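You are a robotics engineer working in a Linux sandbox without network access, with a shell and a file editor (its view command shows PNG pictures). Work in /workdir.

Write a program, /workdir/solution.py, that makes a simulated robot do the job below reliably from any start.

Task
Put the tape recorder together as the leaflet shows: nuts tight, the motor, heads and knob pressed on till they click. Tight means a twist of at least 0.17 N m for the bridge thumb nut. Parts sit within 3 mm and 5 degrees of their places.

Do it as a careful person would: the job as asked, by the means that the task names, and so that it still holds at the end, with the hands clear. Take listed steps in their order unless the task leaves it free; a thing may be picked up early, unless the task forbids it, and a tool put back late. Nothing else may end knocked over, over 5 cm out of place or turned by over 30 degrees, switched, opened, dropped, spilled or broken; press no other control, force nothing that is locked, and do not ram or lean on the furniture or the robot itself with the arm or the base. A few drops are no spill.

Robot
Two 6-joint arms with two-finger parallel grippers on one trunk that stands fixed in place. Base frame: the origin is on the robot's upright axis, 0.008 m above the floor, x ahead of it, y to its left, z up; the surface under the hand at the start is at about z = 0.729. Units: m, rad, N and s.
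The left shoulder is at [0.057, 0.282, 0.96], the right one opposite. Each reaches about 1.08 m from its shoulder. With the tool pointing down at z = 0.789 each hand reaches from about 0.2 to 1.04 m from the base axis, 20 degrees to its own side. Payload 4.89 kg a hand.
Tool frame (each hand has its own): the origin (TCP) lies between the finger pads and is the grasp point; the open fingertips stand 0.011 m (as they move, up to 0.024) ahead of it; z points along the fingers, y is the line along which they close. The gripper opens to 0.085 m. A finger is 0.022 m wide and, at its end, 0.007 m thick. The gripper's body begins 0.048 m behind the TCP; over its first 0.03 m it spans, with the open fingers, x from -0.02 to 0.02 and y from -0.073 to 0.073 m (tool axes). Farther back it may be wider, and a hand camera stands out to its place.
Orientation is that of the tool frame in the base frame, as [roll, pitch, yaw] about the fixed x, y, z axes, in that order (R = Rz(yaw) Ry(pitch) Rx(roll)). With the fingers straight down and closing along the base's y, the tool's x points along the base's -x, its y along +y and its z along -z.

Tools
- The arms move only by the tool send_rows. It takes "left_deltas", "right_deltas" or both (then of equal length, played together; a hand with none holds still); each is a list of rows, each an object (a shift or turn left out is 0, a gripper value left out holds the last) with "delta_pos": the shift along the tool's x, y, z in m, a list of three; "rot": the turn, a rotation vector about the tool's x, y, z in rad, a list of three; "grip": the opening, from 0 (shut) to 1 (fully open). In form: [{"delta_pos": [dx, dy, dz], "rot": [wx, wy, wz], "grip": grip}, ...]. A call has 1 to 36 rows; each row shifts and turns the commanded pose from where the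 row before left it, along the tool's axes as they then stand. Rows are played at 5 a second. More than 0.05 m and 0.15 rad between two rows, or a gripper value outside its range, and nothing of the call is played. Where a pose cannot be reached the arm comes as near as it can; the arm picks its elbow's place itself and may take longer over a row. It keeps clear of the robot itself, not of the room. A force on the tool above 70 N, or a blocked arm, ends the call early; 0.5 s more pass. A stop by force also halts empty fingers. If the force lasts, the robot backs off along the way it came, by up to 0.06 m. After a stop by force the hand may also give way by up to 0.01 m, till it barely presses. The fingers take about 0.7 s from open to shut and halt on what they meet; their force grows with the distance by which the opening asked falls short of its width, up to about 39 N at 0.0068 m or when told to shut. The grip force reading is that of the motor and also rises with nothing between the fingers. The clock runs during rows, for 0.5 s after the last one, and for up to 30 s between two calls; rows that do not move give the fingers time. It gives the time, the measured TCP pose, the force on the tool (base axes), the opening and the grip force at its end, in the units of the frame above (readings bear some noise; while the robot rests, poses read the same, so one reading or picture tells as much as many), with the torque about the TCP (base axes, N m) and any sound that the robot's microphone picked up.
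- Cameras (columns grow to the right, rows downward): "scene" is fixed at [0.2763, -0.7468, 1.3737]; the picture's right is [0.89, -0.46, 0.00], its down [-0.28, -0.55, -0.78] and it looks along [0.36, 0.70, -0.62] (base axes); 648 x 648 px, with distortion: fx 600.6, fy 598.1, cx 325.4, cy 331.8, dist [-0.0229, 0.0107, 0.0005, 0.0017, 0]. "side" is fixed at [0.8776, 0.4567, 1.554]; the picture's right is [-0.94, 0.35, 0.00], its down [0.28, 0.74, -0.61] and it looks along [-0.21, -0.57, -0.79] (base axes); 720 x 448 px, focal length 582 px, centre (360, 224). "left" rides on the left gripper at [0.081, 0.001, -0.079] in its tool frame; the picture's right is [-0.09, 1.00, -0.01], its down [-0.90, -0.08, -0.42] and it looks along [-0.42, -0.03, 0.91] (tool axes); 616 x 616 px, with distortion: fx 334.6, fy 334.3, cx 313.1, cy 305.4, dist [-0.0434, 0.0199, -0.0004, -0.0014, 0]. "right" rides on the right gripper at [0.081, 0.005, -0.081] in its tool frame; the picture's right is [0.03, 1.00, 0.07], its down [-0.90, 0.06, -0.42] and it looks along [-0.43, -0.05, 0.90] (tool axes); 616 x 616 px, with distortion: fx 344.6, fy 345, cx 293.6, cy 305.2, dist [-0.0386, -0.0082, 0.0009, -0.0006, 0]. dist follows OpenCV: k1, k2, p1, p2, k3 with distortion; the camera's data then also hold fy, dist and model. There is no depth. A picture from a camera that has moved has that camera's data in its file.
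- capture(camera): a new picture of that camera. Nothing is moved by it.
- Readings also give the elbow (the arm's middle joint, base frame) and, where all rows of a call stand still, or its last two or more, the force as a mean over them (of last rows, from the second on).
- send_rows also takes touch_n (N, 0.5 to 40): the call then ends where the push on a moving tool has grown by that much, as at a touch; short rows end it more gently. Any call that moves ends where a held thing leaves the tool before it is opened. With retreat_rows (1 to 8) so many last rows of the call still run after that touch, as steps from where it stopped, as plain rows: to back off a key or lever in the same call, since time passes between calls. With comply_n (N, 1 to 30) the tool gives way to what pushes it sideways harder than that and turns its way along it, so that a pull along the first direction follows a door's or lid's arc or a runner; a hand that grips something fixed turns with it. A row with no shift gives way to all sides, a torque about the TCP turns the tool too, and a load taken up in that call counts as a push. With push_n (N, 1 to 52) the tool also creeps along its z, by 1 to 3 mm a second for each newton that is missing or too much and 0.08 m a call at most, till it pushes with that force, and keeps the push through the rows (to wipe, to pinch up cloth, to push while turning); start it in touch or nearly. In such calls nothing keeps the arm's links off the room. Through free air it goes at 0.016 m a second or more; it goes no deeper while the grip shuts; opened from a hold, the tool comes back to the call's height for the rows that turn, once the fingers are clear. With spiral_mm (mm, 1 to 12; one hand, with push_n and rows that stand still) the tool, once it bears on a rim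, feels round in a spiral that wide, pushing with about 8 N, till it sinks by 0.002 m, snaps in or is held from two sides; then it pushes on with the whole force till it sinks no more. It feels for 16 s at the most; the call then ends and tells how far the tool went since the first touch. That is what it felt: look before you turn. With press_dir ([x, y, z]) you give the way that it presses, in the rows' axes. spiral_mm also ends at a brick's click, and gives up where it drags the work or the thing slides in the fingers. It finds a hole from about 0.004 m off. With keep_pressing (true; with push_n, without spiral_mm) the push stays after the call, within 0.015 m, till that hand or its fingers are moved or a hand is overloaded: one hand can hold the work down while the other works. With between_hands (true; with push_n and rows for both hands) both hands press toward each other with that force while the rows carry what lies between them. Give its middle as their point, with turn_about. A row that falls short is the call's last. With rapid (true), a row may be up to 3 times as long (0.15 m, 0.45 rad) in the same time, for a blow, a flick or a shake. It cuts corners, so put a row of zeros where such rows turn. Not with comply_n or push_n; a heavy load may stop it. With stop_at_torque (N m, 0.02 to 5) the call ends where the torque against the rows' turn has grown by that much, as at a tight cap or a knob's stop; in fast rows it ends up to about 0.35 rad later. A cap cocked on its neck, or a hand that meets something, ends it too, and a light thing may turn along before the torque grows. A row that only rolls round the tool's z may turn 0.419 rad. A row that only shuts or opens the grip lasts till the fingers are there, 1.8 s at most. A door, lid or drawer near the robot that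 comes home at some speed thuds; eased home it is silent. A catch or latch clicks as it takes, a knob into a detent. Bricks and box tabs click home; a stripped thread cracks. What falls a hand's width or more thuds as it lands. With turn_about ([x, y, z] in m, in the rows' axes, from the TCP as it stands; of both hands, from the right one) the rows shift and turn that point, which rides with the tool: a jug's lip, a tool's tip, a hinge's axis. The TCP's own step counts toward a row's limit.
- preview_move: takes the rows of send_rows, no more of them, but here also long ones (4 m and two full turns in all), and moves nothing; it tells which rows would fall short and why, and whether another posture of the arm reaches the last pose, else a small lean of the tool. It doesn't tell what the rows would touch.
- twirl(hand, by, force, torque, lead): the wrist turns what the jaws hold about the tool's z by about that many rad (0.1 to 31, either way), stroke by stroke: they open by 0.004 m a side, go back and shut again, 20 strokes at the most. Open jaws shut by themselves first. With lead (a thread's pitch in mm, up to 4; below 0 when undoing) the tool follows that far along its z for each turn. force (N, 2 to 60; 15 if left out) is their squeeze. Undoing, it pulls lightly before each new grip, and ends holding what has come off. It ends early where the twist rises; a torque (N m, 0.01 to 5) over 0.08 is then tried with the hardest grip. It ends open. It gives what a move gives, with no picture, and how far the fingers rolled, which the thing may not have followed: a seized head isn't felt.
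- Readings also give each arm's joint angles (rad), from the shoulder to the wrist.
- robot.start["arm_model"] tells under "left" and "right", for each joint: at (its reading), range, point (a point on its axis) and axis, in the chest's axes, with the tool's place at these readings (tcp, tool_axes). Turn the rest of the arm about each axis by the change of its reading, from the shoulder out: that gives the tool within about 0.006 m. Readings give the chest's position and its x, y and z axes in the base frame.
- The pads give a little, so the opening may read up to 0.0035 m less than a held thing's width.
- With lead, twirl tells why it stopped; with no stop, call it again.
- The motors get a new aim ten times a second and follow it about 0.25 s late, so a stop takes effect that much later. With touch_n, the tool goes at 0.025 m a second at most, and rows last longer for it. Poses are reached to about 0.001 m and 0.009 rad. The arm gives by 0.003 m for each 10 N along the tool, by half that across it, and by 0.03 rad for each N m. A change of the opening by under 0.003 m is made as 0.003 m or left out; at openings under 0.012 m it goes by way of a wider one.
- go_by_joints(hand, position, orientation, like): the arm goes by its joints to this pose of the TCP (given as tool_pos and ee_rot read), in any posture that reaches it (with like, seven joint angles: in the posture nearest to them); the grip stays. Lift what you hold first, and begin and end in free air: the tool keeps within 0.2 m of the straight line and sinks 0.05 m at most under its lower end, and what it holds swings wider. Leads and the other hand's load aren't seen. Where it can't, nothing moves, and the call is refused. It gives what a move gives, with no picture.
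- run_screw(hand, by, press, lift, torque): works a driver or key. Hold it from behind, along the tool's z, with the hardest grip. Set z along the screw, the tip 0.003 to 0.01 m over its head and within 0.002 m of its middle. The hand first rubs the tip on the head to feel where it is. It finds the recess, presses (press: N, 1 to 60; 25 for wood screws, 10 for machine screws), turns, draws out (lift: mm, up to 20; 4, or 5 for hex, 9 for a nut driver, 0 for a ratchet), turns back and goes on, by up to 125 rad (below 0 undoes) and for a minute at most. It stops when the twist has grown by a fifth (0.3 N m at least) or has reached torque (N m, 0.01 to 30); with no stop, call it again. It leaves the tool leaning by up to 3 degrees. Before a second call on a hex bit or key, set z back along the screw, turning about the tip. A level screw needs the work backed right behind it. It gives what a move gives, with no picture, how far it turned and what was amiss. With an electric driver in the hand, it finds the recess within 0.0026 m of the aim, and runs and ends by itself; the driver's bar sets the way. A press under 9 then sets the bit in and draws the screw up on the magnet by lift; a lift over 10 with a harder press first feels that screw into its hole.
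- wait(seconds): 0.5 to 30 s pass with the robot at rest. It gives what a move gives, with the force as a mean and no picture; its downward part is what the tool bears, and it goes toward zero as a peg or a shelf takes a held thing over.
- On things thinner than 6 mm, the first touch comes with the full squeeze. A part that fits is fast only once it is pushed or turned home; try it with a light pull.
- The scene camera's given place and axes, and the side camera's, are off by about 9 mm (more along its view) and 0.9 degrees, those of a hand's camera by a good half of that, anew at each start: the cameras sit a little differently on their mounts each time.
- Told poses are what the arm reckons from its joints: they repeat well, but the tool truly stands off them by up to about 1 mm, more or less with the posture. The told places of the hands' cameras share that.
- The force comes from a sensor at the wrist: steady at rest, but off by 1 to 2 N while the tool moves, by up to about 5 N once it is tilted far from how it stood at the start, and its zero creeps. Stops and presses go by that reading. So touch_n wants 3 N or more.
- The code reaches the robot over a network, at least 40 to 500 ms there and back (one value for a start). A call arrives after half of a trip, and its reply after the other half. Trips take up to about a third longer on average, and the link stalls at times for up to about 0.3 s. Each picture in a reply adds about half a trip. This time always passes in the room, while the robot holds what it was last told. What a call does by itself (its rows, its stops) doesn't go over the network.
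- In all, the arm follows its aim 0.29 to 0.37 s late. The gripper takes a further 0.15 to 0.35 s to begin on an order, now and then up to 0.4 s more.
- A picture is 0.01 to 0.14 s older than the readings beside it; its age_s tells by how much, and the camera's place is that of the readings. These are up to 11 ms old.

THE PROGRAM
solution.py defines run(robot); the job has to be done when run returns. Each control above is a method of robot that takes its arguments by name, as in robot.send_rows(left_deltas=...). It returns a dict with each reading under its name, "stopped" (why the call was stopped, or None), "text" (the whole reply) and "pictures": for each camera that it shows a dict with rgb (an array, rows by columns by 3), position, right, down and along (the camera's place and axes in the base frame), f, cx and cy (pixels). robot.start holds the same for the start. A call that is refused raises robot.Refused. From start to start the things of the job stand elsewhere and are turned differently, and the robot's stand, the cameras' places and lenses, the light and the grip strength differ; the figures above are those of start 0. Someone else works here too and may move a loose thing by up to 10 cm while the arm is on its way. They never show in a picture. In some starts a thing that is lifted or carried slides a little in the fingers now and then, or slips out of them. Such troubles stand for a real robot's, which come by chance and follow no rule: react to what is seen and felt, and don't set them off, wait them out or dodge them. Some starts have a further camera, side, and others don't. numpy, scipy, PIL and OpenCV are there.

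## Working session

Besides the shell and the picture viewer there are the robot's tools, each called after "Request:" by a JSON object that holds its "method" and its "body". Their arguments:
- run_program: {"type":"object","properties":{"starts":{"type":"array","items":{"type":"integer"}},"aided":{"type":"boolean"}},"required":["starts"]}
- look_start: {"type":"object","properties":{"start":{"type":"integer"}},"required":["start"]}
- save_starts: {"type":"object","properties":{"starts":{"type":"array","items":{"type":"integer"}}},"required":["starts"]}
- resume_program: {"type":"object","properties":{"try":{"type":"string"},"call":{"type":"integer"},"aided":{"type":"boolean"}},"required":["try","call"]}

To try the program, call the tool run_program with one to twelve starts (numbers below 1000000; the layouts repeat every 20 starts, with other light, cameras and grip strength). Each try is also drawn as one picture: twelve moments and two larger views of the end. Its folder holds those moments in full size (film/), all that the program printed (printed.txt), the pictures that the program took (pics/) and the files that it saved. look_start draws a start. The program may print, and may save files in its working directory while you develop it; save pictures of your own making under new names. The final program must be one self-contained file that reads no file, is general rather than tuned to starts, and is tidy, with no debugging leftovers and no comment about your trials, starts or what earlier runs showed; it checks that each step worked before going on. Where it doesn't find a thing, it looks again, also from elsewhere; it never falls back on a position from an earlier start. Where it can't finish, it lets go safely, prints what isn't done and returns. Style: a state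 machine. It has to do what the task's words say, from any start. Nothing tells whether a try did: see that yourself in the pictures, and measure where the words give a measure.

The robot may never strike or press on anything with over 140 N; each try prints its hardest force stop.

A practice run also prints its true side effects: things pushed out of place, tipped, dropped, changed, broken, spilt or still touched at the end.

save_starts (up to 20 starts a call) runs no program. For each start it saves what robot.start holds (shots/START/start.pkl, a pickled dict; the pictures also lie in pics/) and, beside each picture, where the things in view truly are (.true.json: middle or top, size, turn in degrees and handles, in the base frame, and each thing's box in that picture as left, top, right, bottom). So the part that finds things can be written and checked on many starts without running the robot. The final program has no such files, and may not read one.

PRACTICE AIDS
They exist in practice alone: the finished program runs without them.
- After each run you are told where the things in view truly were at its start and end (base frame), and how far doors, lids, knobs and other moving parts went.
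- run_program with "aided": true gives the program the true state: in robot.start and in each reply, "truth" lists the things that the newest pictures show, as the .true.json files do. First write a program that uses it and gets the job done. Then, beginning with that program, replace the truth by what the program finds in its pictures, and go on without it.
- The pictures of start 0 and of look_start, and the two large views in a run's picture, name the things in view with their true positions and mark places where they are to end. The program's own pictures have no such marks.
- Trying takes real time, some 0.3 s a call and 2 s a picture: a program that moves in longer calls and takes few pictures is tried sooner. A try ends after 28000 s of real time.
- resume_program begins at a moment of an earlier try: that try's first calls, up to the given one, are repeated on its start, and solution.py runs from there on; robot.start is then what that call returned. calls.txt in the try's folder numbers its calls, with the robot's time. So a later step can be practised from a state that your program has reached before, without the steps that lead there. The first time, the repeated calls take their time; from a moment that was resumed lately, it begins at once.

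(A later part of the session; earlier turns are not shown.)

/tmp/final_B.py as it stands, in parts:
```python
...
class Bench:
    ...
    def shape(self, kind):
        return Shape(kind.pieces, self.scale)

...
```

```bash
cd /workdir; ls runs/037_start3008; wc -l runs/037_start3008/calls.txt; ls runs/037_start3008/pics | wc -l; cat dev/fin.py; sed -n 395,470p runs/037_start3008/calls.txt | cut -c1-220
```

```text
calls.txt
film
film.png
pics
printed.txt
solution.py
1897 runs/037_start3008/calls.txt
336
exec(open('dev/off.py').read())
import json
def final_views(run,count=None):
    """A fresh job and the views of a final-build run, rebuilt from its pics folder."""
    st=pickle.load(open('shots/%s/start.pkl'%run.split('start')[1],'rb'));j=Job(Fake(st));V=[]
    cam=lambda p:pose(p['position'],Rotation.from_matrix(np.column_stack([p['right'],p['down'],p['along']])).as_matrix())
    mount={a.side:inverse(a.tool)@cam(st['pictures'][a.side]) for a in j.arms}
    fs=sorted((f for f in glob.glob('runs/%s/pics/*.json'%run) if '/000_' not in f),key=lambda f:int(os.path.basename(f).split('_')[0]))
    for f in fs[:count]:
        p=json.load(open(f));p['rgb']=cv2.imread(f[:-4]+'png')[:,:,::-1].copy();a=j.arms['right' in f];a.tool=cam(p)@inverse(mount[a.side])
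        v=View(p,a,4*MM);v.raw=p['rgb'];v.name=os.path.basename(f)[:-5];V.append(v)
    return j,V
395 835.5 s send_rows
396 836.8 s send_rows
397 838.3 s wait
398 838.8 s capture
399 841.0 s send_rows
400 845.1 s send_rows
401 847.2 s send_rows
402 849.3 s send_rows
403 851.3 s send_rows
404 852.8 s wait
405 853.2 s capture
406 854.8 s send_rows
407 858.8 s send_rows
408 860.3 s wait
409 860.7 s capture
410 863.4 s send_rows
411 864.9 s send_rows
412 866.3 s wait
413 866.8 s capture
414 868.3 s send_rows
415 872.5 s send_rows
416 873.9 s wait
417 874.4 s capture
418 879.3 s send_rows
419 881.8 s send_rows
420 884.5 s send_rows
421 886.1 s wait
422 886.5 s capture
423 889.1 s send_rows
424 890.7 s send_rows
425 892.4 s send_rows
426 894.3 s send_rows
427 899.4 s send_rows
428 900.9 s wait
429 901.3 s capture
430 903.2 s send_rows
431 906.6 s send_rows
432 908.1 s send_rows
433 909.5 s wait
434 909.9 s capture
435 912.2 s send_rows
436 916.3 s send_rows
437 918.0 s send_rows
438 920.1 s send_rows
439 922.0 s send_rows
440 923.5 s wait
441 924.0 s capture
442 925.5 s send_rows
443 929.6 s send_rows
444 931.0 s wait
445 931.5 s capture
446 934.2 s send_rows
447 938.5 s send_rows
448 940.0 s wait
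449 940.5 s capture
450 942.0 s send_rows
451 946.2 s send_rows
452 947.6 s wait
453 948.0 s capture
454 952.6 s send_rows
455 958.6 s send_rows
456 961.3 s send_rows
457 962.8 s wait
458 963.4 s capture
459 965.9 s send_rows
460 967.9 s send_rows
461 969.6 s send_rows
462 971.5 s send_rows
463 976.6 s send_rows
464 978.0 s wait
465 978.5 s capture
466 980.3 s send_rows
467 983.8 s send_rows
468 985.1 s send_rows
469 986.5 s wait
470 987.1 s capture
```

View /workdir/runs/037_start3008/film.png

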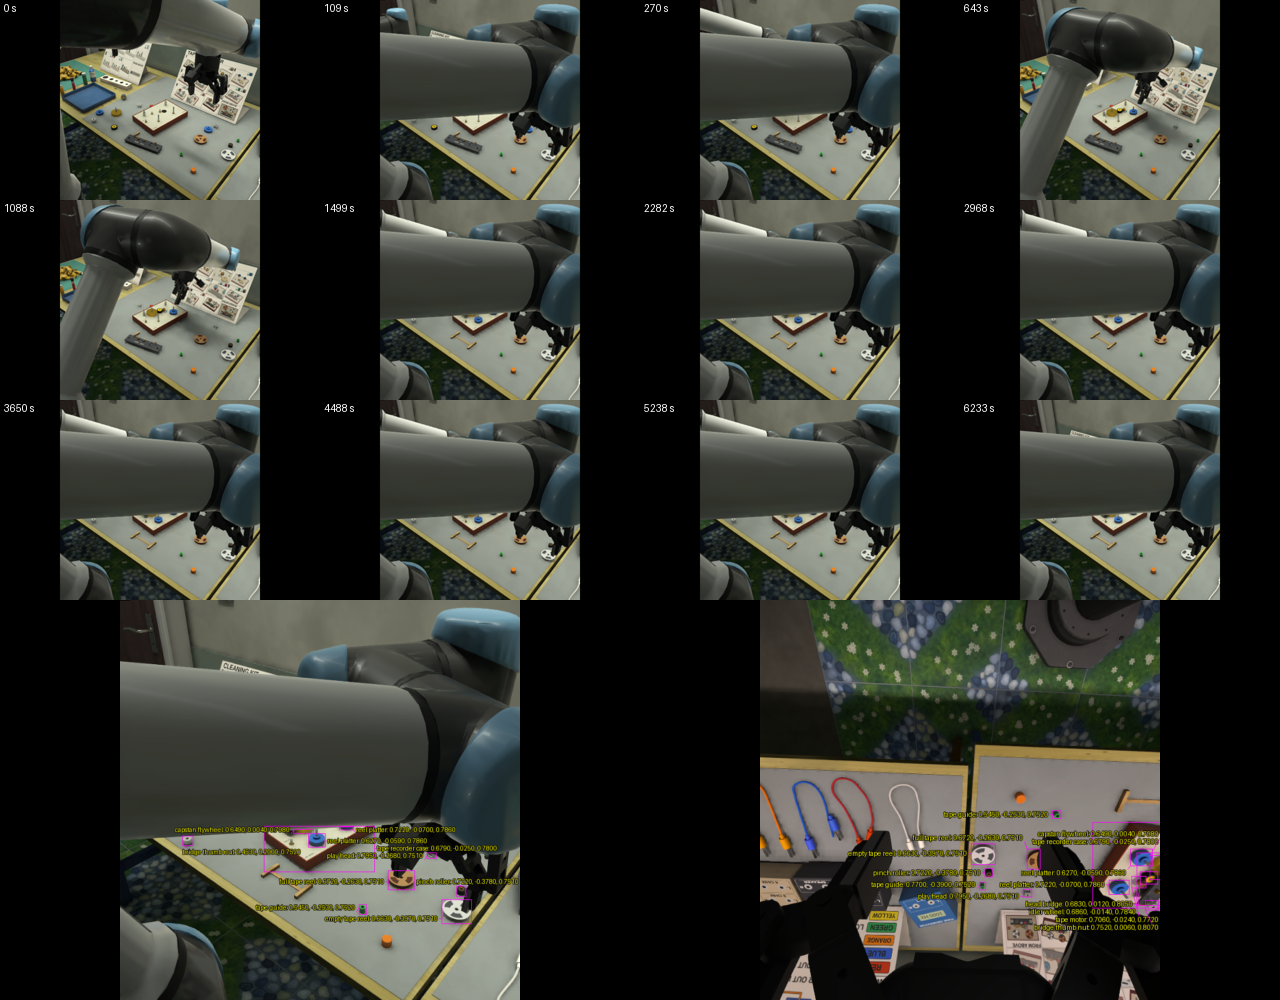

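```bash
cd /workdir && awk 'NR>540 && NR<800{printf "%s:%s%s ", $1,$2,substr($4,1,1)}' runs/037_start3008/calls.txt; echo; ls runs/037_start3008/pics | grep png | sort -n | tr '\n' ' '
```

```text
541:1133.3s 542:1136.8s 543:1138.1s 544:1139.5w 545:1140.0c 546:1142.3s 547:1146.4s 548:1148.1s 549:1150.3s 550:1152.4s 551:1153.9w 552:1154.3c 553:1155.8s 554:1160.0s 555:1161.5w 556:1161.9c 557:1164.6s 558:1169.3s 559:1170.6s 560:1173.6s 561:1175.1w 562:1175.7c 563:1177.2s 564:1181.5s 565:1183.0w 566:1183.5c 567:1186.5s 568:1190.4s 569:1194.2s 570:1195.7w 571:1196.2c 572:1198.7s 573:1200.3s 574:1202.0s 575:1203.7s 576:1209.8s 577:1211.3w 578:1211.8c 579:1213.6s 580:1217.1s 581:1218.3s 582:1219.8w 583:1220.2c 584:1222.6s 585:1223.8s 586:1227.7s 587:1229.8s 588:1232.0s 589:1234.5s 590:1236.0w 591:1236.4c 592:1238.0s 593:1242.1s 594:1243.6w 595:1244.1c 596:1246.8s 597:1251.9s 598:1253.2s 599:1256.1s 600:1257.5w 601:1258.1c 602:1259.7s 603:1263.7s 604:1265.1w 605:1265.6c 606:1277.7s 607:1283.7s 608:1287.4s 609:1288.9w 610:1289.3c 611:1292.1s 612:1293.8s 613:1295.5s 614:1297.2s 615:1302.0s 616:1303.5w 617:1304.0c 618:1306.0s 619:1309.6s 620:1310.9s 621:1312.3w 622:1312.8c 623:1316.8s 624:1319.9s 625:1321.5s 626:1323.5s 627:1325.8s 628:1327.3w 629:1327.7c 630:1329.3s 631:1333.2s 632:1334.6w 633:1335.1c 634:1338.8s 635:1343.4s 636:1344.7s 637:1348.3s 638:1349.9w 639:1350.3c 640:1351.9s 641:1356.0s 642:1357.5w 643:1357.9c 644:1361.0s 645:1365.0s 646:1368.9s 647:1370.4w 648:1371.0c 649:1373.3s 650:1375.0s 651:1376.7s 652:1378.2s 653:1382.2s 654:1383.7w 655:1384.1c 656:1386.1s 657:1389.6s 658:1390.9s 659:1392.3w 660:1392.8c 661:1395.2s 662:1397.3s 663:1399.4s 664:1401.0s 665:1403.4s 666:1404.9w 667:1405.4c 668:1407.0s 669:1411.1s 670:1412.5w 671:1413.1c 672:1416.6s 673:1418.9s 674:1421.4s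 675:1425.1s 676:1429.5s 677:1434.6s 678:1439.2s 679:1443.6s 680:1448.3s 681:1452.9s 682:1457.5s 683:1462.1s 684:1466.4s 685:1470.9s 686:1475.9s 687:1480.6s 688:1484.9s 689:1490.0s 690:1494.5s 691:1499.2s 692:1503.9s 693:1508.3s 694:1512.7s 695:1517.4s 696:1522.4s 697:1526.9s 698:1528.7s 699:1530.9s 700:1532.8s 701:1541.0s 702:1545.4s 703:1549.6s 704:1553.9s 705:1558.1s 706:1562.4s 707:1566.8s 708:1570.9s 709:1575.4s 710:1579.9s 711:1584.6s 712:1589.0s 713:1593.4s 714:1597.7s 715:1601.9s 716:1606.1s 717:1610.8s 718:1615.2s 719:1619.4s 720:1623.8s 721:1628.0s 722:1632.3s 723:1636.5s 724:1638.2s 725:1639.7s 726:1642.1s 727:1643.6w 728:1644.1c 729:1645.7s 730:1649.7s 731:1651.2w 732:1651.7c 733:1655.4s 734:1657.7s 735:1660.2s 736:1664.0s 737:1668.4s 738:1673.7s 739:1675.4s 740:1677.7s 741:1679.4s 742:1680.8s 743:1685.3s 744:1689.7s 745:1694.0s 746:1698.5s 747:1703.2s 748:1707.6s 749:1712.0s 750:1716.3s 751:1720.7s 752:1724.9s 753:1729.3s 754:1733.8s 755:1738.2s 756:1742.6s 757:1747.1s 758:1751.5s 759:1755.9s 760:1760.3s 761:1764.5s 762:1768.8s 763:1773.2s 764:1777.6s 765:1781.9s 766:1786.3s 767:1790.8s 768:1795.2s 769:1799.7s 770:1804.2s 771:1808.4s 772:1813.1s 773:1817.1s 774:1821.5s 775:1826.0s 776:1830.4s 777:1834.8s 778:1839.4s 779:1843.7s 780:1847.9s 781:1852.2s 782:1856.7s 783:1861.2s 784:1865.3s 785:1867.0s 786:1868.6s 787:1870.9s 788:1872.3w 789:1872.9c 790:1874.4s 791:1878.5s 792:1879.9w 793:1880.4c 794:1884.1s 795:1886.4s 796:1888.9s 797:1892.7s 798:1897.2s 799:1899.3s 
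000_left.png 000_right.png 000_scene.png 000_side.png 007_left.png 015_right.png 020_right.png 025_right.png 030_right.png 035_right.png 040_right.png 045_right.png 050_right.png 058_left.png 063_left.png 068_left.png 073_left.png 078_left.png 083_left.png 087_left.png 092_left.png 097_left.png 103_left.png 118_left.png 122_left.png 128_left.png 136_left.png 142_left.png 157_left.png 161_left.png 175_left.png 180_left.png 184_left.png 188_left.png 194_left.png 202_left.png 207_left.png 215_left.png 219_left.png 224_left.png 228_left.png 234_left.png 242_left.png 248_left.png 256_left.png 261_left.png 267_right.png 271_right.png 277_right.png 284_right.png 290_right.png 299_right.png 304_right.png 308_right.png 312_right.png 318_right.png 325_right.png 330_right.png 338_right.png 342_right.png 346_right.png 350_right.png 356_right.png 363_right.png 369_right.png 378_right.png 382_right.png 386_right.png 391_right.png 396_right.png 403_right.png 409_right.png 416_right.png 420_right.png 424_right.png 429_right.png 434_right.png 441_right.png 447_right.png 454_right.png 458_right.png 462_right.png 466_right.png 472_right.png 479_right.png 484_right.png 491_right.png 496_right.png 500_right.png 504_right.png 509_right.png 516_right.png 522_right.png 532_right.png 536_right.png 540_right.png 545_right.png 550_right.png 557_right.png 562_right.png 569_right.png 574_right.png 578_right.png 582_right.png 587_right.png 594_right.png 599_right.png 607_right.png 611_right.png 617_left.png 621_left.png 626_left.png 634_left.png 639_left.png 647_left.png 651_left.png 657_right.png 661_right.png 667_right.png 674_right.png 679_right.png 686_right.png 690_right.png 697_left.png 701_left.png 706_left.png 713_left.png 718_left.png 725_left.png 729_left.png 789_left.png 793_left.png 853_left.png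 857_left.png 920_left.png 924_left.png 983_left.png 987_left.png 1046_left.png 1050_left.png 1109_left.png 1113_left.png 1167_left.png 1171_left.png 1230_left.png 1234_left.png 1292_left.png 1296_left.png 1354_left.png 1358_left.png 1416_left.png 1420_left.png 1478_left.png 1482_left.png 1537_left.png 1541_left.png 1603_left.png 1607_left.png 1665_left.png 1669_left.png 1735_left.png 1739_left.png 1797_left.png 1801_left.png 1858_left.png 1862_left.png 1920_left.png 1924_left.png 
```

```bash
cd /workdir && cat parts/40_arm.py; cat dev/tail.py; cat dev/rec.py
```

```text
# -------------------------------------------------------------------------------------------------------------- arms

ROW_STEP, ROW_TURN, ROWS_PER_CALL = 0.045, 0.14, 36
FULL_GAP = 0.085
SQUEEZE = 0.009  # how far the opening asked falls short of a width for the full grip
STILL = {'delta_pos': [0, 0, 0]}


class Slipped(Exception):
    """The held part has left the fingers."""


class Blocked(Exception):
    """The hand did not get where it was sent."""


def grip_row(gap):
    return {'grip': float(np.clip(gap / FULL_GAP, 0, 1))}


def roll_rows(angle, count):
    return [{'rot': [0, 0, float(angle / count)]}] * count


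class Arm:
    """One arm with its gripper and camera. Each move starts from the measured pose, which takes out earlier errors."""

    def __init__(self, robot, side):
        self.robot, self.side = robot, side
        self.sign = 1 if side == 'left' else -1
        self.parking = pose((0.4, self.sign * 0.45, 1.035), tool_axes(0))
        self.camera_fix = np.eye(4)
        self.mat_colour = np.full(3, 145.0)
        self.held_gap, self.clicked = None, False
        self.read(robot.start)
        model = robot.start['arm_model'][side]
        points = np.array(model['point']) + robot.start['chest position']
        across = np.array(model['axis'][1])
        self.base = points[0]
        self.upper_arm, self.forearm = (np.linalg.norm(np.cross(points[b] - points[a], across))
                                        for a, b in ((1, 3), (3, 4)))
        self.side_step = (points[6] - points[0]) @ across
        self.wrist_step = abs((points[6] - points[5]) @ model['axis'][5])
        self.hand_length = abs((np.array(model['tcp']) - model['point'][5]) @ model['axis'][6])

    def read(self, reply):
        def reading(name):
            return reply[f'{self.side}_{name}']
        self.tool = pose(reading('tool_pos'), Rotation.from_euler('xyz', reading('ee_rot')).as_matrix())
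        self.force, self.gap = np.array(reading('ft_force')), reading('finger_gap')
        self.stopped = reply['stopped'] or ''
        self.clicked |= any(sound in str(reply.get('heard')) for sound in ('snap', 'click'))
        if self.held_gap and ('left the tool' in self.stopped or self.gap < self.held_gap - 0.005):
            self.held_gap = None
            raise Slipped

    def posture(self, tool):
        """The arm's heading and the places of its wrist joints for a tool pose."""
        outer = tool[:3, 3] - self.hand_length * tool[:3, 2]
        way = heading(outer - self.base) - np.arcsin(self.side_step / max(apart(outer, self.base), 0.2))
        across = np.array([-np.sin(way), np.cos(way), 0])
        middle = outer + self.wrist_step * unit(np.cross(across, tool[:3, 2]))
        return way, outer, middle, middle - self.side_step * across

    def roll(self, tool):
        """The hand's turn against the arm's heading, which the last joint has to make."""
        return wrapped(tool_yaw(tool) - self.posture(tool)[0])

    def slack(self, tool):
        """How much farther the arm could stretch."""
        return self.upper_arm + self.forearm - np.linalg.norm(self.posture(tool)[3] - self.base)

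    def within_reach(self, tool, slack):
        """The tool pose drawn toward the shoulder till the arm has that much slack."""
        while self.slack(tool) < slack and apart(tool[:3, 3], self.base) > 0.5:
            tool = shifted(tool, unit((self.base - tool[:3, 3]) * (1, 1, 0)) * max(slack - self.slack(tool), MM))
        return tool

    def strain(self, tool):
        """Zero for an easy pose, one at the end of the arm's reach or of its wrist's turn."""
        slack = self.slack(tool)
        return max(0.0, (0.046 - slack) / 0.04, (slack - 0.557) / 0.08, (abs(self.roll(tool)) - 120 * DEG) / (40 * DEG))

    def effort(self, tool):
        """What a pose costs the arm; it likes its own side, and keeps away from where the other hand waits."""
        strain = max(self.strain(tool), 2.0 - apart(self.posture(tool)[1], self.parking[:3, 3] * (1, -1, 1)) / 0.17)
        across = max(0.0, -self.sign * tool[1, 3])
        return np.inf if strain >= 1 else 2 * strain ** 2 + 0.05 * abs(self.roll(tool)) + across

    def route(self, start, goal, step=ROW_STEP):
        """Poses, a row apart, on the straight way; the hand turns the way round that its last joint allows."""
        spin = self.roll(goal) + self.posture(goal)[0] - self.roll(start) - self.posture(start)[0]
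        tilt = turn_vector((turn(UP * spin) @ start[:3, :3]).T @ goal[:3, :3])
        shift = goal[:3, 3] - start[:3, 3]
        count = int(np.ceil(max(np.linalg.norm(shift) / step, np.hypot(spin, np.linalg.norm(tilt)) / ROW_TURN, 1)))
        return [pose(start[:3, 3] + shift * part, turn(UP * spin * part) @ start[:3, :3] @ turn(tilt * part))
                for part in np.linspace(0, 1, count + 1)]

    def send(self, rows, **options):
        self.read(self.robot.send_rows(**{f'{self.side}_deltas': rows}, **options))

    def move(self, *goals, step=ROW_STEP, gap=None, **options):
        """Goes through the goals on straight lines and tells whether it got there without a stop."""
        poses = [self.tool]
        for goal in goals:
            poses += self.route(poses[-1], goal, step)[1:]
        steps = [inverse(before) @ after for before, after in zip(poses, poses[1:])]
        rows = [{'delta_pos': each[:3, 3].tolist(), 'rot': turn_vector(each[:3, :3]).tolist()} for each in steps]
        if gap is not None:
            rows[0].update(grip_row(gap))
        for first in range(0, len(rows), ROWS_PER_CALL):
            self.send(rows[first:first + ROWS_PER_CALL], **options)
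            if self.stopped:
                return False
        return True

    def lift(self, height, step=0.01, **options):
        return self.move(shifted(self.tool, UP * height), step=step, **options)

    def sink(self, level, force, step=0.003):
        """Goes straight down to a level, or till it touches; gives how far above the level it stands."""
        self.lift(level - self.tool[2, 3], step, touch_n=force)
        return self.tool[2, 3] - level

    def settle(self, goal):
        """Goes to the goal and takes out what is missing; the arm follows only whole millimetres."""
        self.move(goal)
        for _ in range(2):
            missing = goal[:3, 3] - self.tool[:3, 3]
            if np.abs(missing[:2]).max() > 0.6 * MM:
                self.move(shifted(self.tool, np.round(missing, 3)))

    def grip(self, gap):
        self.send([grip_row(gap)])

    def let_go(self, play):
        self.held_gap = None
        self.grip(self.gap + play)

    def look(self, finger_margin=4 * MM):
        self.read(self.robot.wait(seconds=0.5))
        return View(self.robot.capture(camera=self.side)['pictures'][self.side], self, finger_margin)


import pickle, sys, time, traceback
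np.set_printoptions(precision=1, suppress=True, linewidth=250)
_NAMES={'case':CASE,'head bridge':BRIDGE,'flywheel':FLYWHEEL,'motor':MOTOR,'platter':PLATTER,'nut':NUT,'guide':GUIDE,'knob':KNOB,'idler':IDLER,'pinch':ROLLER,'erase':ERASE_HEAD,'play':PLAY_HEAD,'full':FULL_REEL,'empty':EMPTY_REEL}
_KINDS={k.name:k for k in _NAMES.values()}
def snapshot(j,state):
    b=j.bench;T=lambda L:[(t.kind.name,t.frame.copy(),t.score) for t in L];p=j.plan
    return dict(state=state.name,level=b.level,scale=b.scale,bare=np.packbits(b.bare),mat=np.packbits(b.mat),boards=b.boards.astype(np.float16),fringes=b.fringes.astype(np.float16),assembly=T(b.assembly),loose=T(b.loose),decoys=T(b.decoys),leads=T(b.leads),shunned=list(b.shunned),
        arms=[(a.camera_fix,a.mat_colour,a.held_gap,a.clicked) for a in j.arms],arm=j.arms.index(j.arm),steps=[LEAFLET.index(s) for s in j.steps],part=b.loose.index(j.part) if j.part in b.loose else None,
        plan=p and p.arm and (p.cost,j.arms.index(p.arm),vars(p.grasp).copy(),p.pick,p.play,p.put,p.to_seat),extra={k:v for k,v in vars(j).items() if k not in('robot','bench','arms','arm','steps','tries','views','part','plan')})
def restore(j,s):
    b=j.bench;b.level,b.scale,b.boards=s['level'],s['scale'],s['boards'].astype(float);b.fringes=s.get('fringes',s['boards'][:0]).astype(float);U=lambda x:np.unpackbits(x)[:b.bare.size].reshape(b.bare.shape)>0;b.bare,b.mat=U(s['bare']),U(s['mat'])
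    b.shunned=s.get('shunned',[])
    for k in('assembly','loose','decoys','leads'): setattr(b,k,[Thing(_KINDS[n],b.shape(_KINDS[n]),f.copy(),*(x or [.5])) for n,f,*x in s.get(k,[])])
    for a,v in zip(j.arms,s['arms']): a.camera_fix,a.mat_colour,a.held_gap,a.clicked=v
    j.arm=j.arms[s['arm']];j.steps=[LEAFLET[i] for i in s['steps']];j.part=None if s['part'] is None else b.loose[s['part']];vars(j).update(s['extra'])
    if s['plan']: c,a,g,*r=s['plan'];j.plan=Plan(c,j.arms[a],Grasp(**g),*(r if len(r)==4 else (r[0],.012,*r[1:])))
    return State[s['state']]
NOTES=[]
def note(*a): NOTES.append(' '.join(str(x) for x in a))
def mm(v): return '('+' '.join('%.1f'%(1000*x) for x in v)+')'
def dg(R): return '<'+' '.join('%.1f'%x for x in turn_vector(R[:3,:3])/DEG)+'>'
def wrap(owner,name,before=None,after=None):
    get,put=(owner.get,owner.__setitem__) if isinstance(owner,dict) else (lambda n:getattr(owner,n),lambda n,f:setattr(owner,n,f))
    f=get(name)
    def g(*a,**k):
        m=before(*a,**k) if before else None
        r=f(*a,**k)
        if after: after(r,m,*a,**k)
        return r
    put(name,g)
def instrument(G):
    caller=lambda:sys._getframe(3).f_code.co_name
    def fitted(r,m,t,views,*a,**k):
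        c=caller()
        if c in('aim','grasp','check','feel_load'):
            R=(views[-1].tool if views and c!='check' else np.eye(4))[:3,:3];note('fit',t.kind.name[:4],mm(R.T@(t.middle-m.middle)),dg(R.T@t.frame[:3,:3]@m.frame[:3,:3].T@R))
    wrap(G,'fit',lambda t,*a,**k:t.at(t.frame.copy()),fitted)
    wrap(G,'grade',None,lambda r,m,*a,**k:caller() in('grasp','check','calibrate','aim') and note('s%.2f'%r.score))
    wrap(G,'in_fingers',None,lambda r,m,t,v:note('held s%.2f'%r[0],mm(v.tool[:3,:3].T@(r[1].middle-t.middle))))
    wrap(G,'locate',None,lambda r,m,t,*a:note('loc s%.2f'%r.score,mm(r.middle-t.middle),'tilt %.0f'%(r.tilt/DEG),'turn %.0f'%(np.linalg.norm(turn_vector(r.frame[:3,:3]@t.frame[:3,:3].T))/DEG)))
    wrap(Bench,'track_case',lambda j,*a:j.case.frame.copy(),lambda r,m,j,v,bl=():note('case',mm((j.case.frame-m)[:3,3]),'%.1f'%(turn_vector(m[:3,:3].T@j.case.frame[:3,:3])[2]/DEG),'s%.2f'%support(j.assembly,v,bl),'' if r else 'LOST'))
    wrap(Planner,'plan',lambda *a:time.process_time(),lambda p,m,s,*a:note('plan %.1f'%p.cost,*([p.arm.side,'seat' if p.to_seat else 'mat','g%.1f'%p.grasp.cost,'lean %.0f>%.0f'%(np.arccos(min(1,-p.pick[2,2]))/DEG,np.arccos(min(1,-p.put[2,2]))/DEG)] if p.arm else []),'%.0fs'%(time.process_time()-m)))
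    wrap(Arm,'sink',None,lambda r,m,a,*x,**k:note('sink %.1f%s'%(r*1000,'T' if a.stopped else '')))
    wrap(Arm,'settle',lambda a,g:a.robot.count,lambda r,m,a,g:note('settle%d'%(a.robot.count-m),mm((a.tool-g)[:3,3])))
    def sent(r,z,a,rows,**k):
        if 'push_n' in k: note('%s%d dz%.1f F%s%s'%('spiral' if 'spiral_mm' in k else 'push',k['push_n'],(a.tool[2,3]-z)*1000,a.force.round(0),' CLICK' if a.clicked else ''))
        if 'torque' in a.stopped or k.get('stop_at_torque',0)>.15: note('tq%.2f%s@%d'%(k['stop_at_torque'],'!' if a.stopped else '-',a.robot.count))
        if a.stopped and not any(w in a.stopped for w in('as was asked','torque grew','it sank')): note('STOP',a.stopped[:90])
    wrap(Arm,'send',lambda a,*x,**k:a.tool[2,3],sent)
    def heard(a,reply):
        if reply.get('heard'): note('HEARD',reply['heard'])
        for k,v in reply.items():
            if 'out of reach' in k or 'block' in k: note('REACH',k[:12],v)
        if 'left the tool' in (reply['stopped'] or ''): note('SLIP',np.round(reply[a.side+'_tool_pos'],3).tolist())
    wrap(Arm,'read',heard)
    wrap(Bench,'take_stock',lambda b,*a:len(b.loose),lambda r,n,b,w,*a:w and note('stock',len(w),*['%s %.2f%s'%(t.kind.name[:4],t.score,'' if len(w)>2 else mm(t.middle)+' t%.0f'%(t.tilt/DEG)) for t in b.loose[n:]]))
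    wrap(Bench,'seek',lambda b,*a:(len(b.loose),time.process_time()),lambda r,n,b,*a:note('seek %.0fs'%(time.process_time()-n[1]),*['%.2f%s t%.0f'%(t.score,mm(t.middle-UP*b.level),t.tilt/DEG) for t in b.leads[:4]]))
def against_truth(j):
    truth=getattr(j.robot,'truth',None);p=j.part
    ts=[t for t in truth or [] if p and next((k for n,k in _NAMES.items() if n in t['name']),None) is p.kind]
    if ts:
        t=min(ts,key=lambda t:apart(t['centre'],p.middle));return ' TRUE %s t%d y%d'%(mm(np.array(t['centre'])-p.middle),t['tilt'],wrapped(t['yaw']*DEG-heading(p.frame[:3,0]))/DEG if not p.kind.is_round else 0)
    return ''
def run(robot):
    robot=Recorder(robot);instrument(Job.run.__globals__);j=Job(robot);state=State.FIND_CASE;out=open('trace.txt','w');snaps=open('snaps.pkl','wb');odd=[]
    if RESUME: state=restore(j,pickle.loads(RESUME))
    try:
        while state is not State.END:
            n=robot.count;pickle.dump((n,snapshot(j,state)),snaps);snaps.flush();name=j.steps[0].kind.name if j.steps else '-';robot.truth=None
            nxt=j.advance(state)
            print('%d t%.0f %s %s>%s:'%(n,robot.time,name,state.name,nxt.name),'; '.join(NOTES)+against_truth(j),file=out,flush=True)
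            if nxt.name in('HUNT','RECOVER','PRESS','DRAG') or nxt.name=='INSPECT' and state.name not in('CHOOSE','SET_DOWN','RECOVER','DRAG') or nxt.name=='TAKE_STOCK' and state.name!='CALIBRATE': odd.append('%s:%s>%s%s'%(name,state.name,nxt.name,'(slip)' if 'SLIP' in ' '.join(NOTES) else ''))
            NOTES.clear();state=nxt
            if len(LEAFLET)-len(j.steps)>=UNTIL and state is State.CHOOSE: state=State.LEAVE
    except Exception:
        print(NOTES,traceback.format_exc()[-700:],file=out,flush=True);print(traceback.format_exc()[-400:])
    print('left',len(j.steps),'t%.0f'%robot.time,' '.join('%s*%d'%x if x[1]>1 else x[0] for x in Counter(odd).items()))


class Recorder:
    def __init__(self, robot):
        self._robot = robot
        self.start = robot.start
        self.Refused = robot.Refused
        self._file = open('log.pkl', 'wb')
        self._save('start', {}, robot.start)

    def _save(self, name, kwargs, reply):
        import pickle
        reply = dict(reply)
        if 'pictures' in reply:
            reply['pictures'] = {k: dict(p, rgb=cv2.imencode('.png', np.ascontiguousarray(p['rgb']))[1])
                                 for k, p in reply['pictures'].items() if k in ('left', 'right')}
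        pickle.dump((name, kwargs, reply), self._file)
        self._file.flush()
        self.count = getattr(self, 'count', -1) + 1
        if 'time' in reply:
            self.time = reply['time']
        if reply.get('truth'):
            self.truth = reply['truth']

    def __getattr__(self, name):
        if name in ('count', 'truth', 'time'):
        def call(**kwargs):
            try:
                reply = getattr(self._robot, name)(**kwargs)
            except self._robot.Refused as error:
                self._save(name, kwargs, {'refused': str(error)})
                raise
            self._save(name, kwargs, reply)
            return reply
        return call
```

```bash
cd /workdir && mkdir -p v && python - <<'E'
import cv2,numpy as np
fs=['718_left','725_left','729_left','789_left','793_left','1924_left']
ims=[cv2.imread('runs/037_start3008/pics/%s.png'%f) for f in fs]
print(ims[0].shape)
h,w=ims[0].shape[:2]
c=[cv2.resize(i[h//2-130:h//2+130,w//2-130:w//2+130],None,fx=2,fy=2,interpolation=cv2.INTER_CUBIC) for i in ims]
cv2.imwrite('v/a.png',np.vstack([np.hstack(c[:3]),np.hstack(c[3:])]))
E
cat > solution.py <<'E'
import numpy as np
def run(robot):
    g=lambda gap:{'grip':gap/0.085}
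    roll=lambda a,n:[{'rot':[0,0,float(a/n)]}]*n
    def show(tag,r): print(tag,'t%.1f'%r['time'],np.round(r['left_tool_pos'],4),'yaw %.1f'%np.degrees(r['left_ee_rot'][2]),'F',r['left_ft_force'],'T',r['left_wrist_torque'],'gap',r['left_finger_gap'],r['left_finger_force'],(r['stopped'] or '')[:110],r.get('heard') or '')
    r=robot.start;show('start',r);y0=r['left_ee_rot'][2];w=r['left_finger_gap']-0.006
    for i in range(32):
        back=(r['left_ee_rot'][2]-y0+np.pi)%(2*np.pi)-np.pi
        r=robot.send_rows(left_deltas=[g(w+.006),*roll(back,4),{'delta_pos':[0,0,0]},g(w-.002),*roll(np.radians(72),4)],stop_at_torque=.1);show(i,r)
E
```

```text
(616, 616, 3)
```

View /workdir/v/a.png

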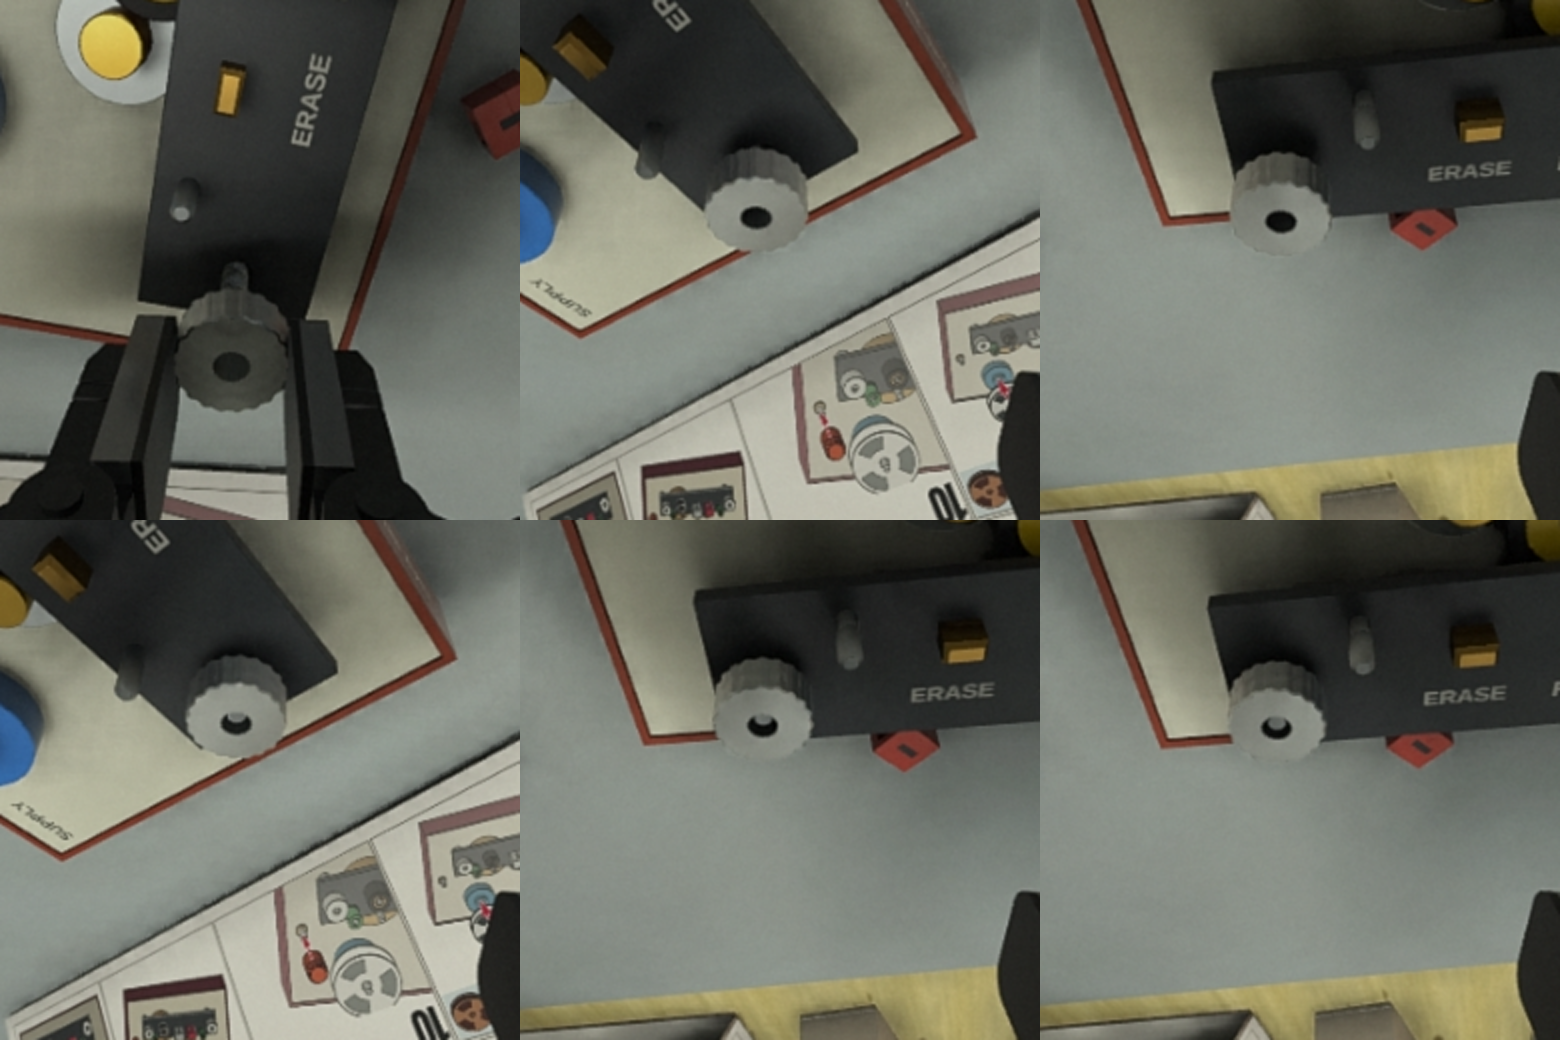

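Request:
{"method": "resume_program", "body": {"try": "037_start3008", "call": 675}}

```text
start 3008: the program ran to its end; ended at 1558 s after 32 calls; force stops 0; side effects: the hand isn't clear of tr bridge; picture: runs/038_start3008/film.png
truly, at the start (base frame, m): tape recorder case middle [0.679, -0.028, 0.78], turned 173.0 degrees; capstan flywheel middle [0.564, 0.168, 0.765], turned 58.0 degrees; idler wheel middle [0.483, 0.085, 0.751], turned -71.0 degrees; reel platter middle [0.511, 0.235, 0.754], turned -128.0 degrees; reel platter middle [0.752, -0.253, 0.754], turned -170.0 degrees; head bridge middle [0.491, -0.095, 0.764], turned -76.0 degrees; pinch roller middle [0.722, -0.378, 0.751], turned 78.0 degrees; tape guide middle [0.545, -0.253, 0.752], turned -82.0 degrees; tape guide middle [0.77, -0.39, 0.752], turned 75.0 degrees; full tape reel middle [0.672, -0.263, 0.751], turned 100.0 degrees; empty tape reel middle [0.663, -0.397, 0.751], turned -95.0 degrees; tape motor middle [0.685, 0.25, 0.76], turned 49.0 degrees; bridge thumb nut middle [0.689, 0.13, 0.752], turned -64.0 degrees; bridge thumb nut middle [0.453, 0.2, 0.752], turned 162.0 degrees; erase head middle [0.721, 0.074, 0.751], turned -143.0 degrees; play head middle [0.795, -0.268, 0.751], turned 94.0 degrees
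truly, at the end (base frame, m): tape recorder case middle [0.678, -0.027, 0.78], turned 173.0 degrees; capstan flywheel middle [0.649, 0.002, 0.798], turned 21.0 degrees; idler wheel middle [0.685, -0.016, 0.784], turned -78.0 degrees; reel platter middle [0.626, -0.061, 0.786], turned -165.0 degrees; reel platter middle [0.721, -0.073, 0.786], turned -151.0 degrees; head bridge middle [0.682, 0.01, 0.805], turned 173.0 degrees; pinch roller middle [0.722, -0.378, 0.751], turned 78.0 degrees; tape guide middle [0.545, -0.253, 0.752], turned -82.0 degrees; tape guide middle [0.77, -0.39, 0.752], turned 75.0 degrees; full tape reel middle [0.672, -0.263, 0.751], turned 100.0 degrees; empty tape reel middle [0.663, -0.397, 0.751], turned -95.0 degrees; tape motor middle [0.705, -0.026, 0.772], turned 163.0 degrees; bridge thumb nut middle [0.752, 0.003, 0.808], turned 170.0 degrees; bridge thumb nut middle [0.453, 0.2, 0.752], turned 162.0 degrees; erase head middle [0.721, 0.074, 0.751], turned -143.0 degrees; play head middle [0.795, -0.268, 0.751], turned 94.0 degrees
2 36.3  
9 t1465.9 [0.7515 0.0026 0.8357] yaw 101.1 F [-0.6, 0.6, 0.6] T [-0.13, -0.07, -0.01] gap 0.0209 36.2  
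10 t1470.0 [0.7515 0.0028 0.8358] yaw 101.2 F [-0.6, -0.3, 0.4] T [0.02, -0.1, -0.02] gap 0.0209 27.5  
11 t1474.0 [0.7515 0.0025 0.8362] yaw 101.3 F [-0.8, 0.1, 0.3] T [-0.04, -0.07, 0.0] gap 0.0203 29.0  
12 t1478.1 [0.7516 0.0023 0.8361] yaw 100.9 F [-1.4, 0.2, 0.2] T [-0.06, -0.15, 0.0] gap 0.0209 37.6  
13 t1482.3 [0.7516 0.0023 0.8362] yaw 101.1 F [-1.0, 0.3, 0.7] T [-0.08, -0.11, 0.02] gap 0.0209 37.8  
14 t1486.3 [0.7516 0.0029 0.8355] yaw 101.1 F [-0.7, 0.3, 0.5] T [-0.05, -0.12, -0.01] gap 0.0203 32.3  
15 t1490.5 [0.7516 0.0027 0.8359] yaw 101.2 F [-0.9, 0.1, 0.4] T [-0.03, -0.1, 0.0] gap 0.0212 37.7  
16 t1494.5 [0.7515 0.0024 0.8362] yaw 101.2 F [-0.8, 0.0, 0.0] T [-0.03, -0.1, -0.01] gap 0.0212 36.4  
17 t1498.6 [0.7516 0.0023 0.8358] yaw 100.8 F [-1.1, -0.1, -0.1] T [-0.04, -0.07, 0.0] gap 0.0209 35.9  
18 t1502.6 [0.7513 0.0032 0.836 ] yaw 101.0 F [0.8, 0.1, 0.1] T [-0.02, 0.01, 0.01] gap 0.0209 27.2  
19 t1506.6 [0.7513 0.0032 0.8361] yaw 101.2 F [-0.2, 0.4, -0.1] T [-0.06, -0.06, 0.0] gap 0.0203 29.0  
20 t1510.7 [0.7513 0.0031 0.8362] yaw 101.1 F [-0.6, 0.7, 0.0] T [-0.1, -0.14, -0.03] gap 0.0212 36.1  
21 t1514.7 [0.7514 0.0031 0.8363] yaw 101.3 F [-0.6, 0.0, 0.0] T [-0.02, -0.11, 0.01] gap 0.0209 36.8  
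22 t1519.0 [0.7523 0.0028 0.8389] yaw 114.9 F [-0.4, 0.2, 0.7] T [-0.04, -0.07, -0.03] gap 0.0124 0.0 stopped in row 11 (left hand): the held thing left the tool; the commanded pose is now the measured one 
23 t1523.4 [0.7523 0.0027 0.8392] yaw 101.0 F [-0.8, 0.2, 0.2] T [-0.06, -0.12, -0.03] gap 0.0137 0.1  
24 t1527.9 [0.7523 0.0026 0.8389] yaw 101.0 F [-0.7, -0.1, -0.2] T [0.0, -0.12, -0.02] gap 0.0137 0.0  
25 t1532.1 [0.7524 0.0026 0.8392] yaw 101.0 F [-0.5, 0.7, -0.1] T [-0.11, -0.06, -0.03] gap 0.0137 0.1  
26 t1536.6 [0.7524 0.0024 0.8389] yaw 101.4 F [-0.9, 0.2, 0.3] T [-0.04, -0.13, -0.02] gap 0.0137 0.0  
27 t1540.8 [0.7524 0.0024 0.8392] yaw 100.8 F [-0.2, 0.2, -0.1] T [-0.05, -0.04, -0.03] gap 0.0137 0.0  
28 t1545.0 [0.7524 0.0024 0.8389] yaw 100.9 F [-1.0, 0.3, 0.0] T [-0.05, -0.15, -0.01] gap 0.0137 0.0  
29 t1549.2 [0.752  0.0028 0.8388] yaw 101.2 F [-1.1, 0.6, 0.4] T [-0.05, -0.1, 0.0] gap 0.0137 0.4  
30 t1553.7 [0.7522 0.0027 0.8388] yaw 101.0 F [-0.4, 0.3, 0.0] T [-0.05, -0.07, -0.03] gap 0.0137 0.0  
31 t1558.2 [0.7523 0.0025 0.8391] yaw 101.2 F [-0.9, 0.4, -0.3] T [-0.06, -0.14, -0.03] gap 0.0137 0.1
```

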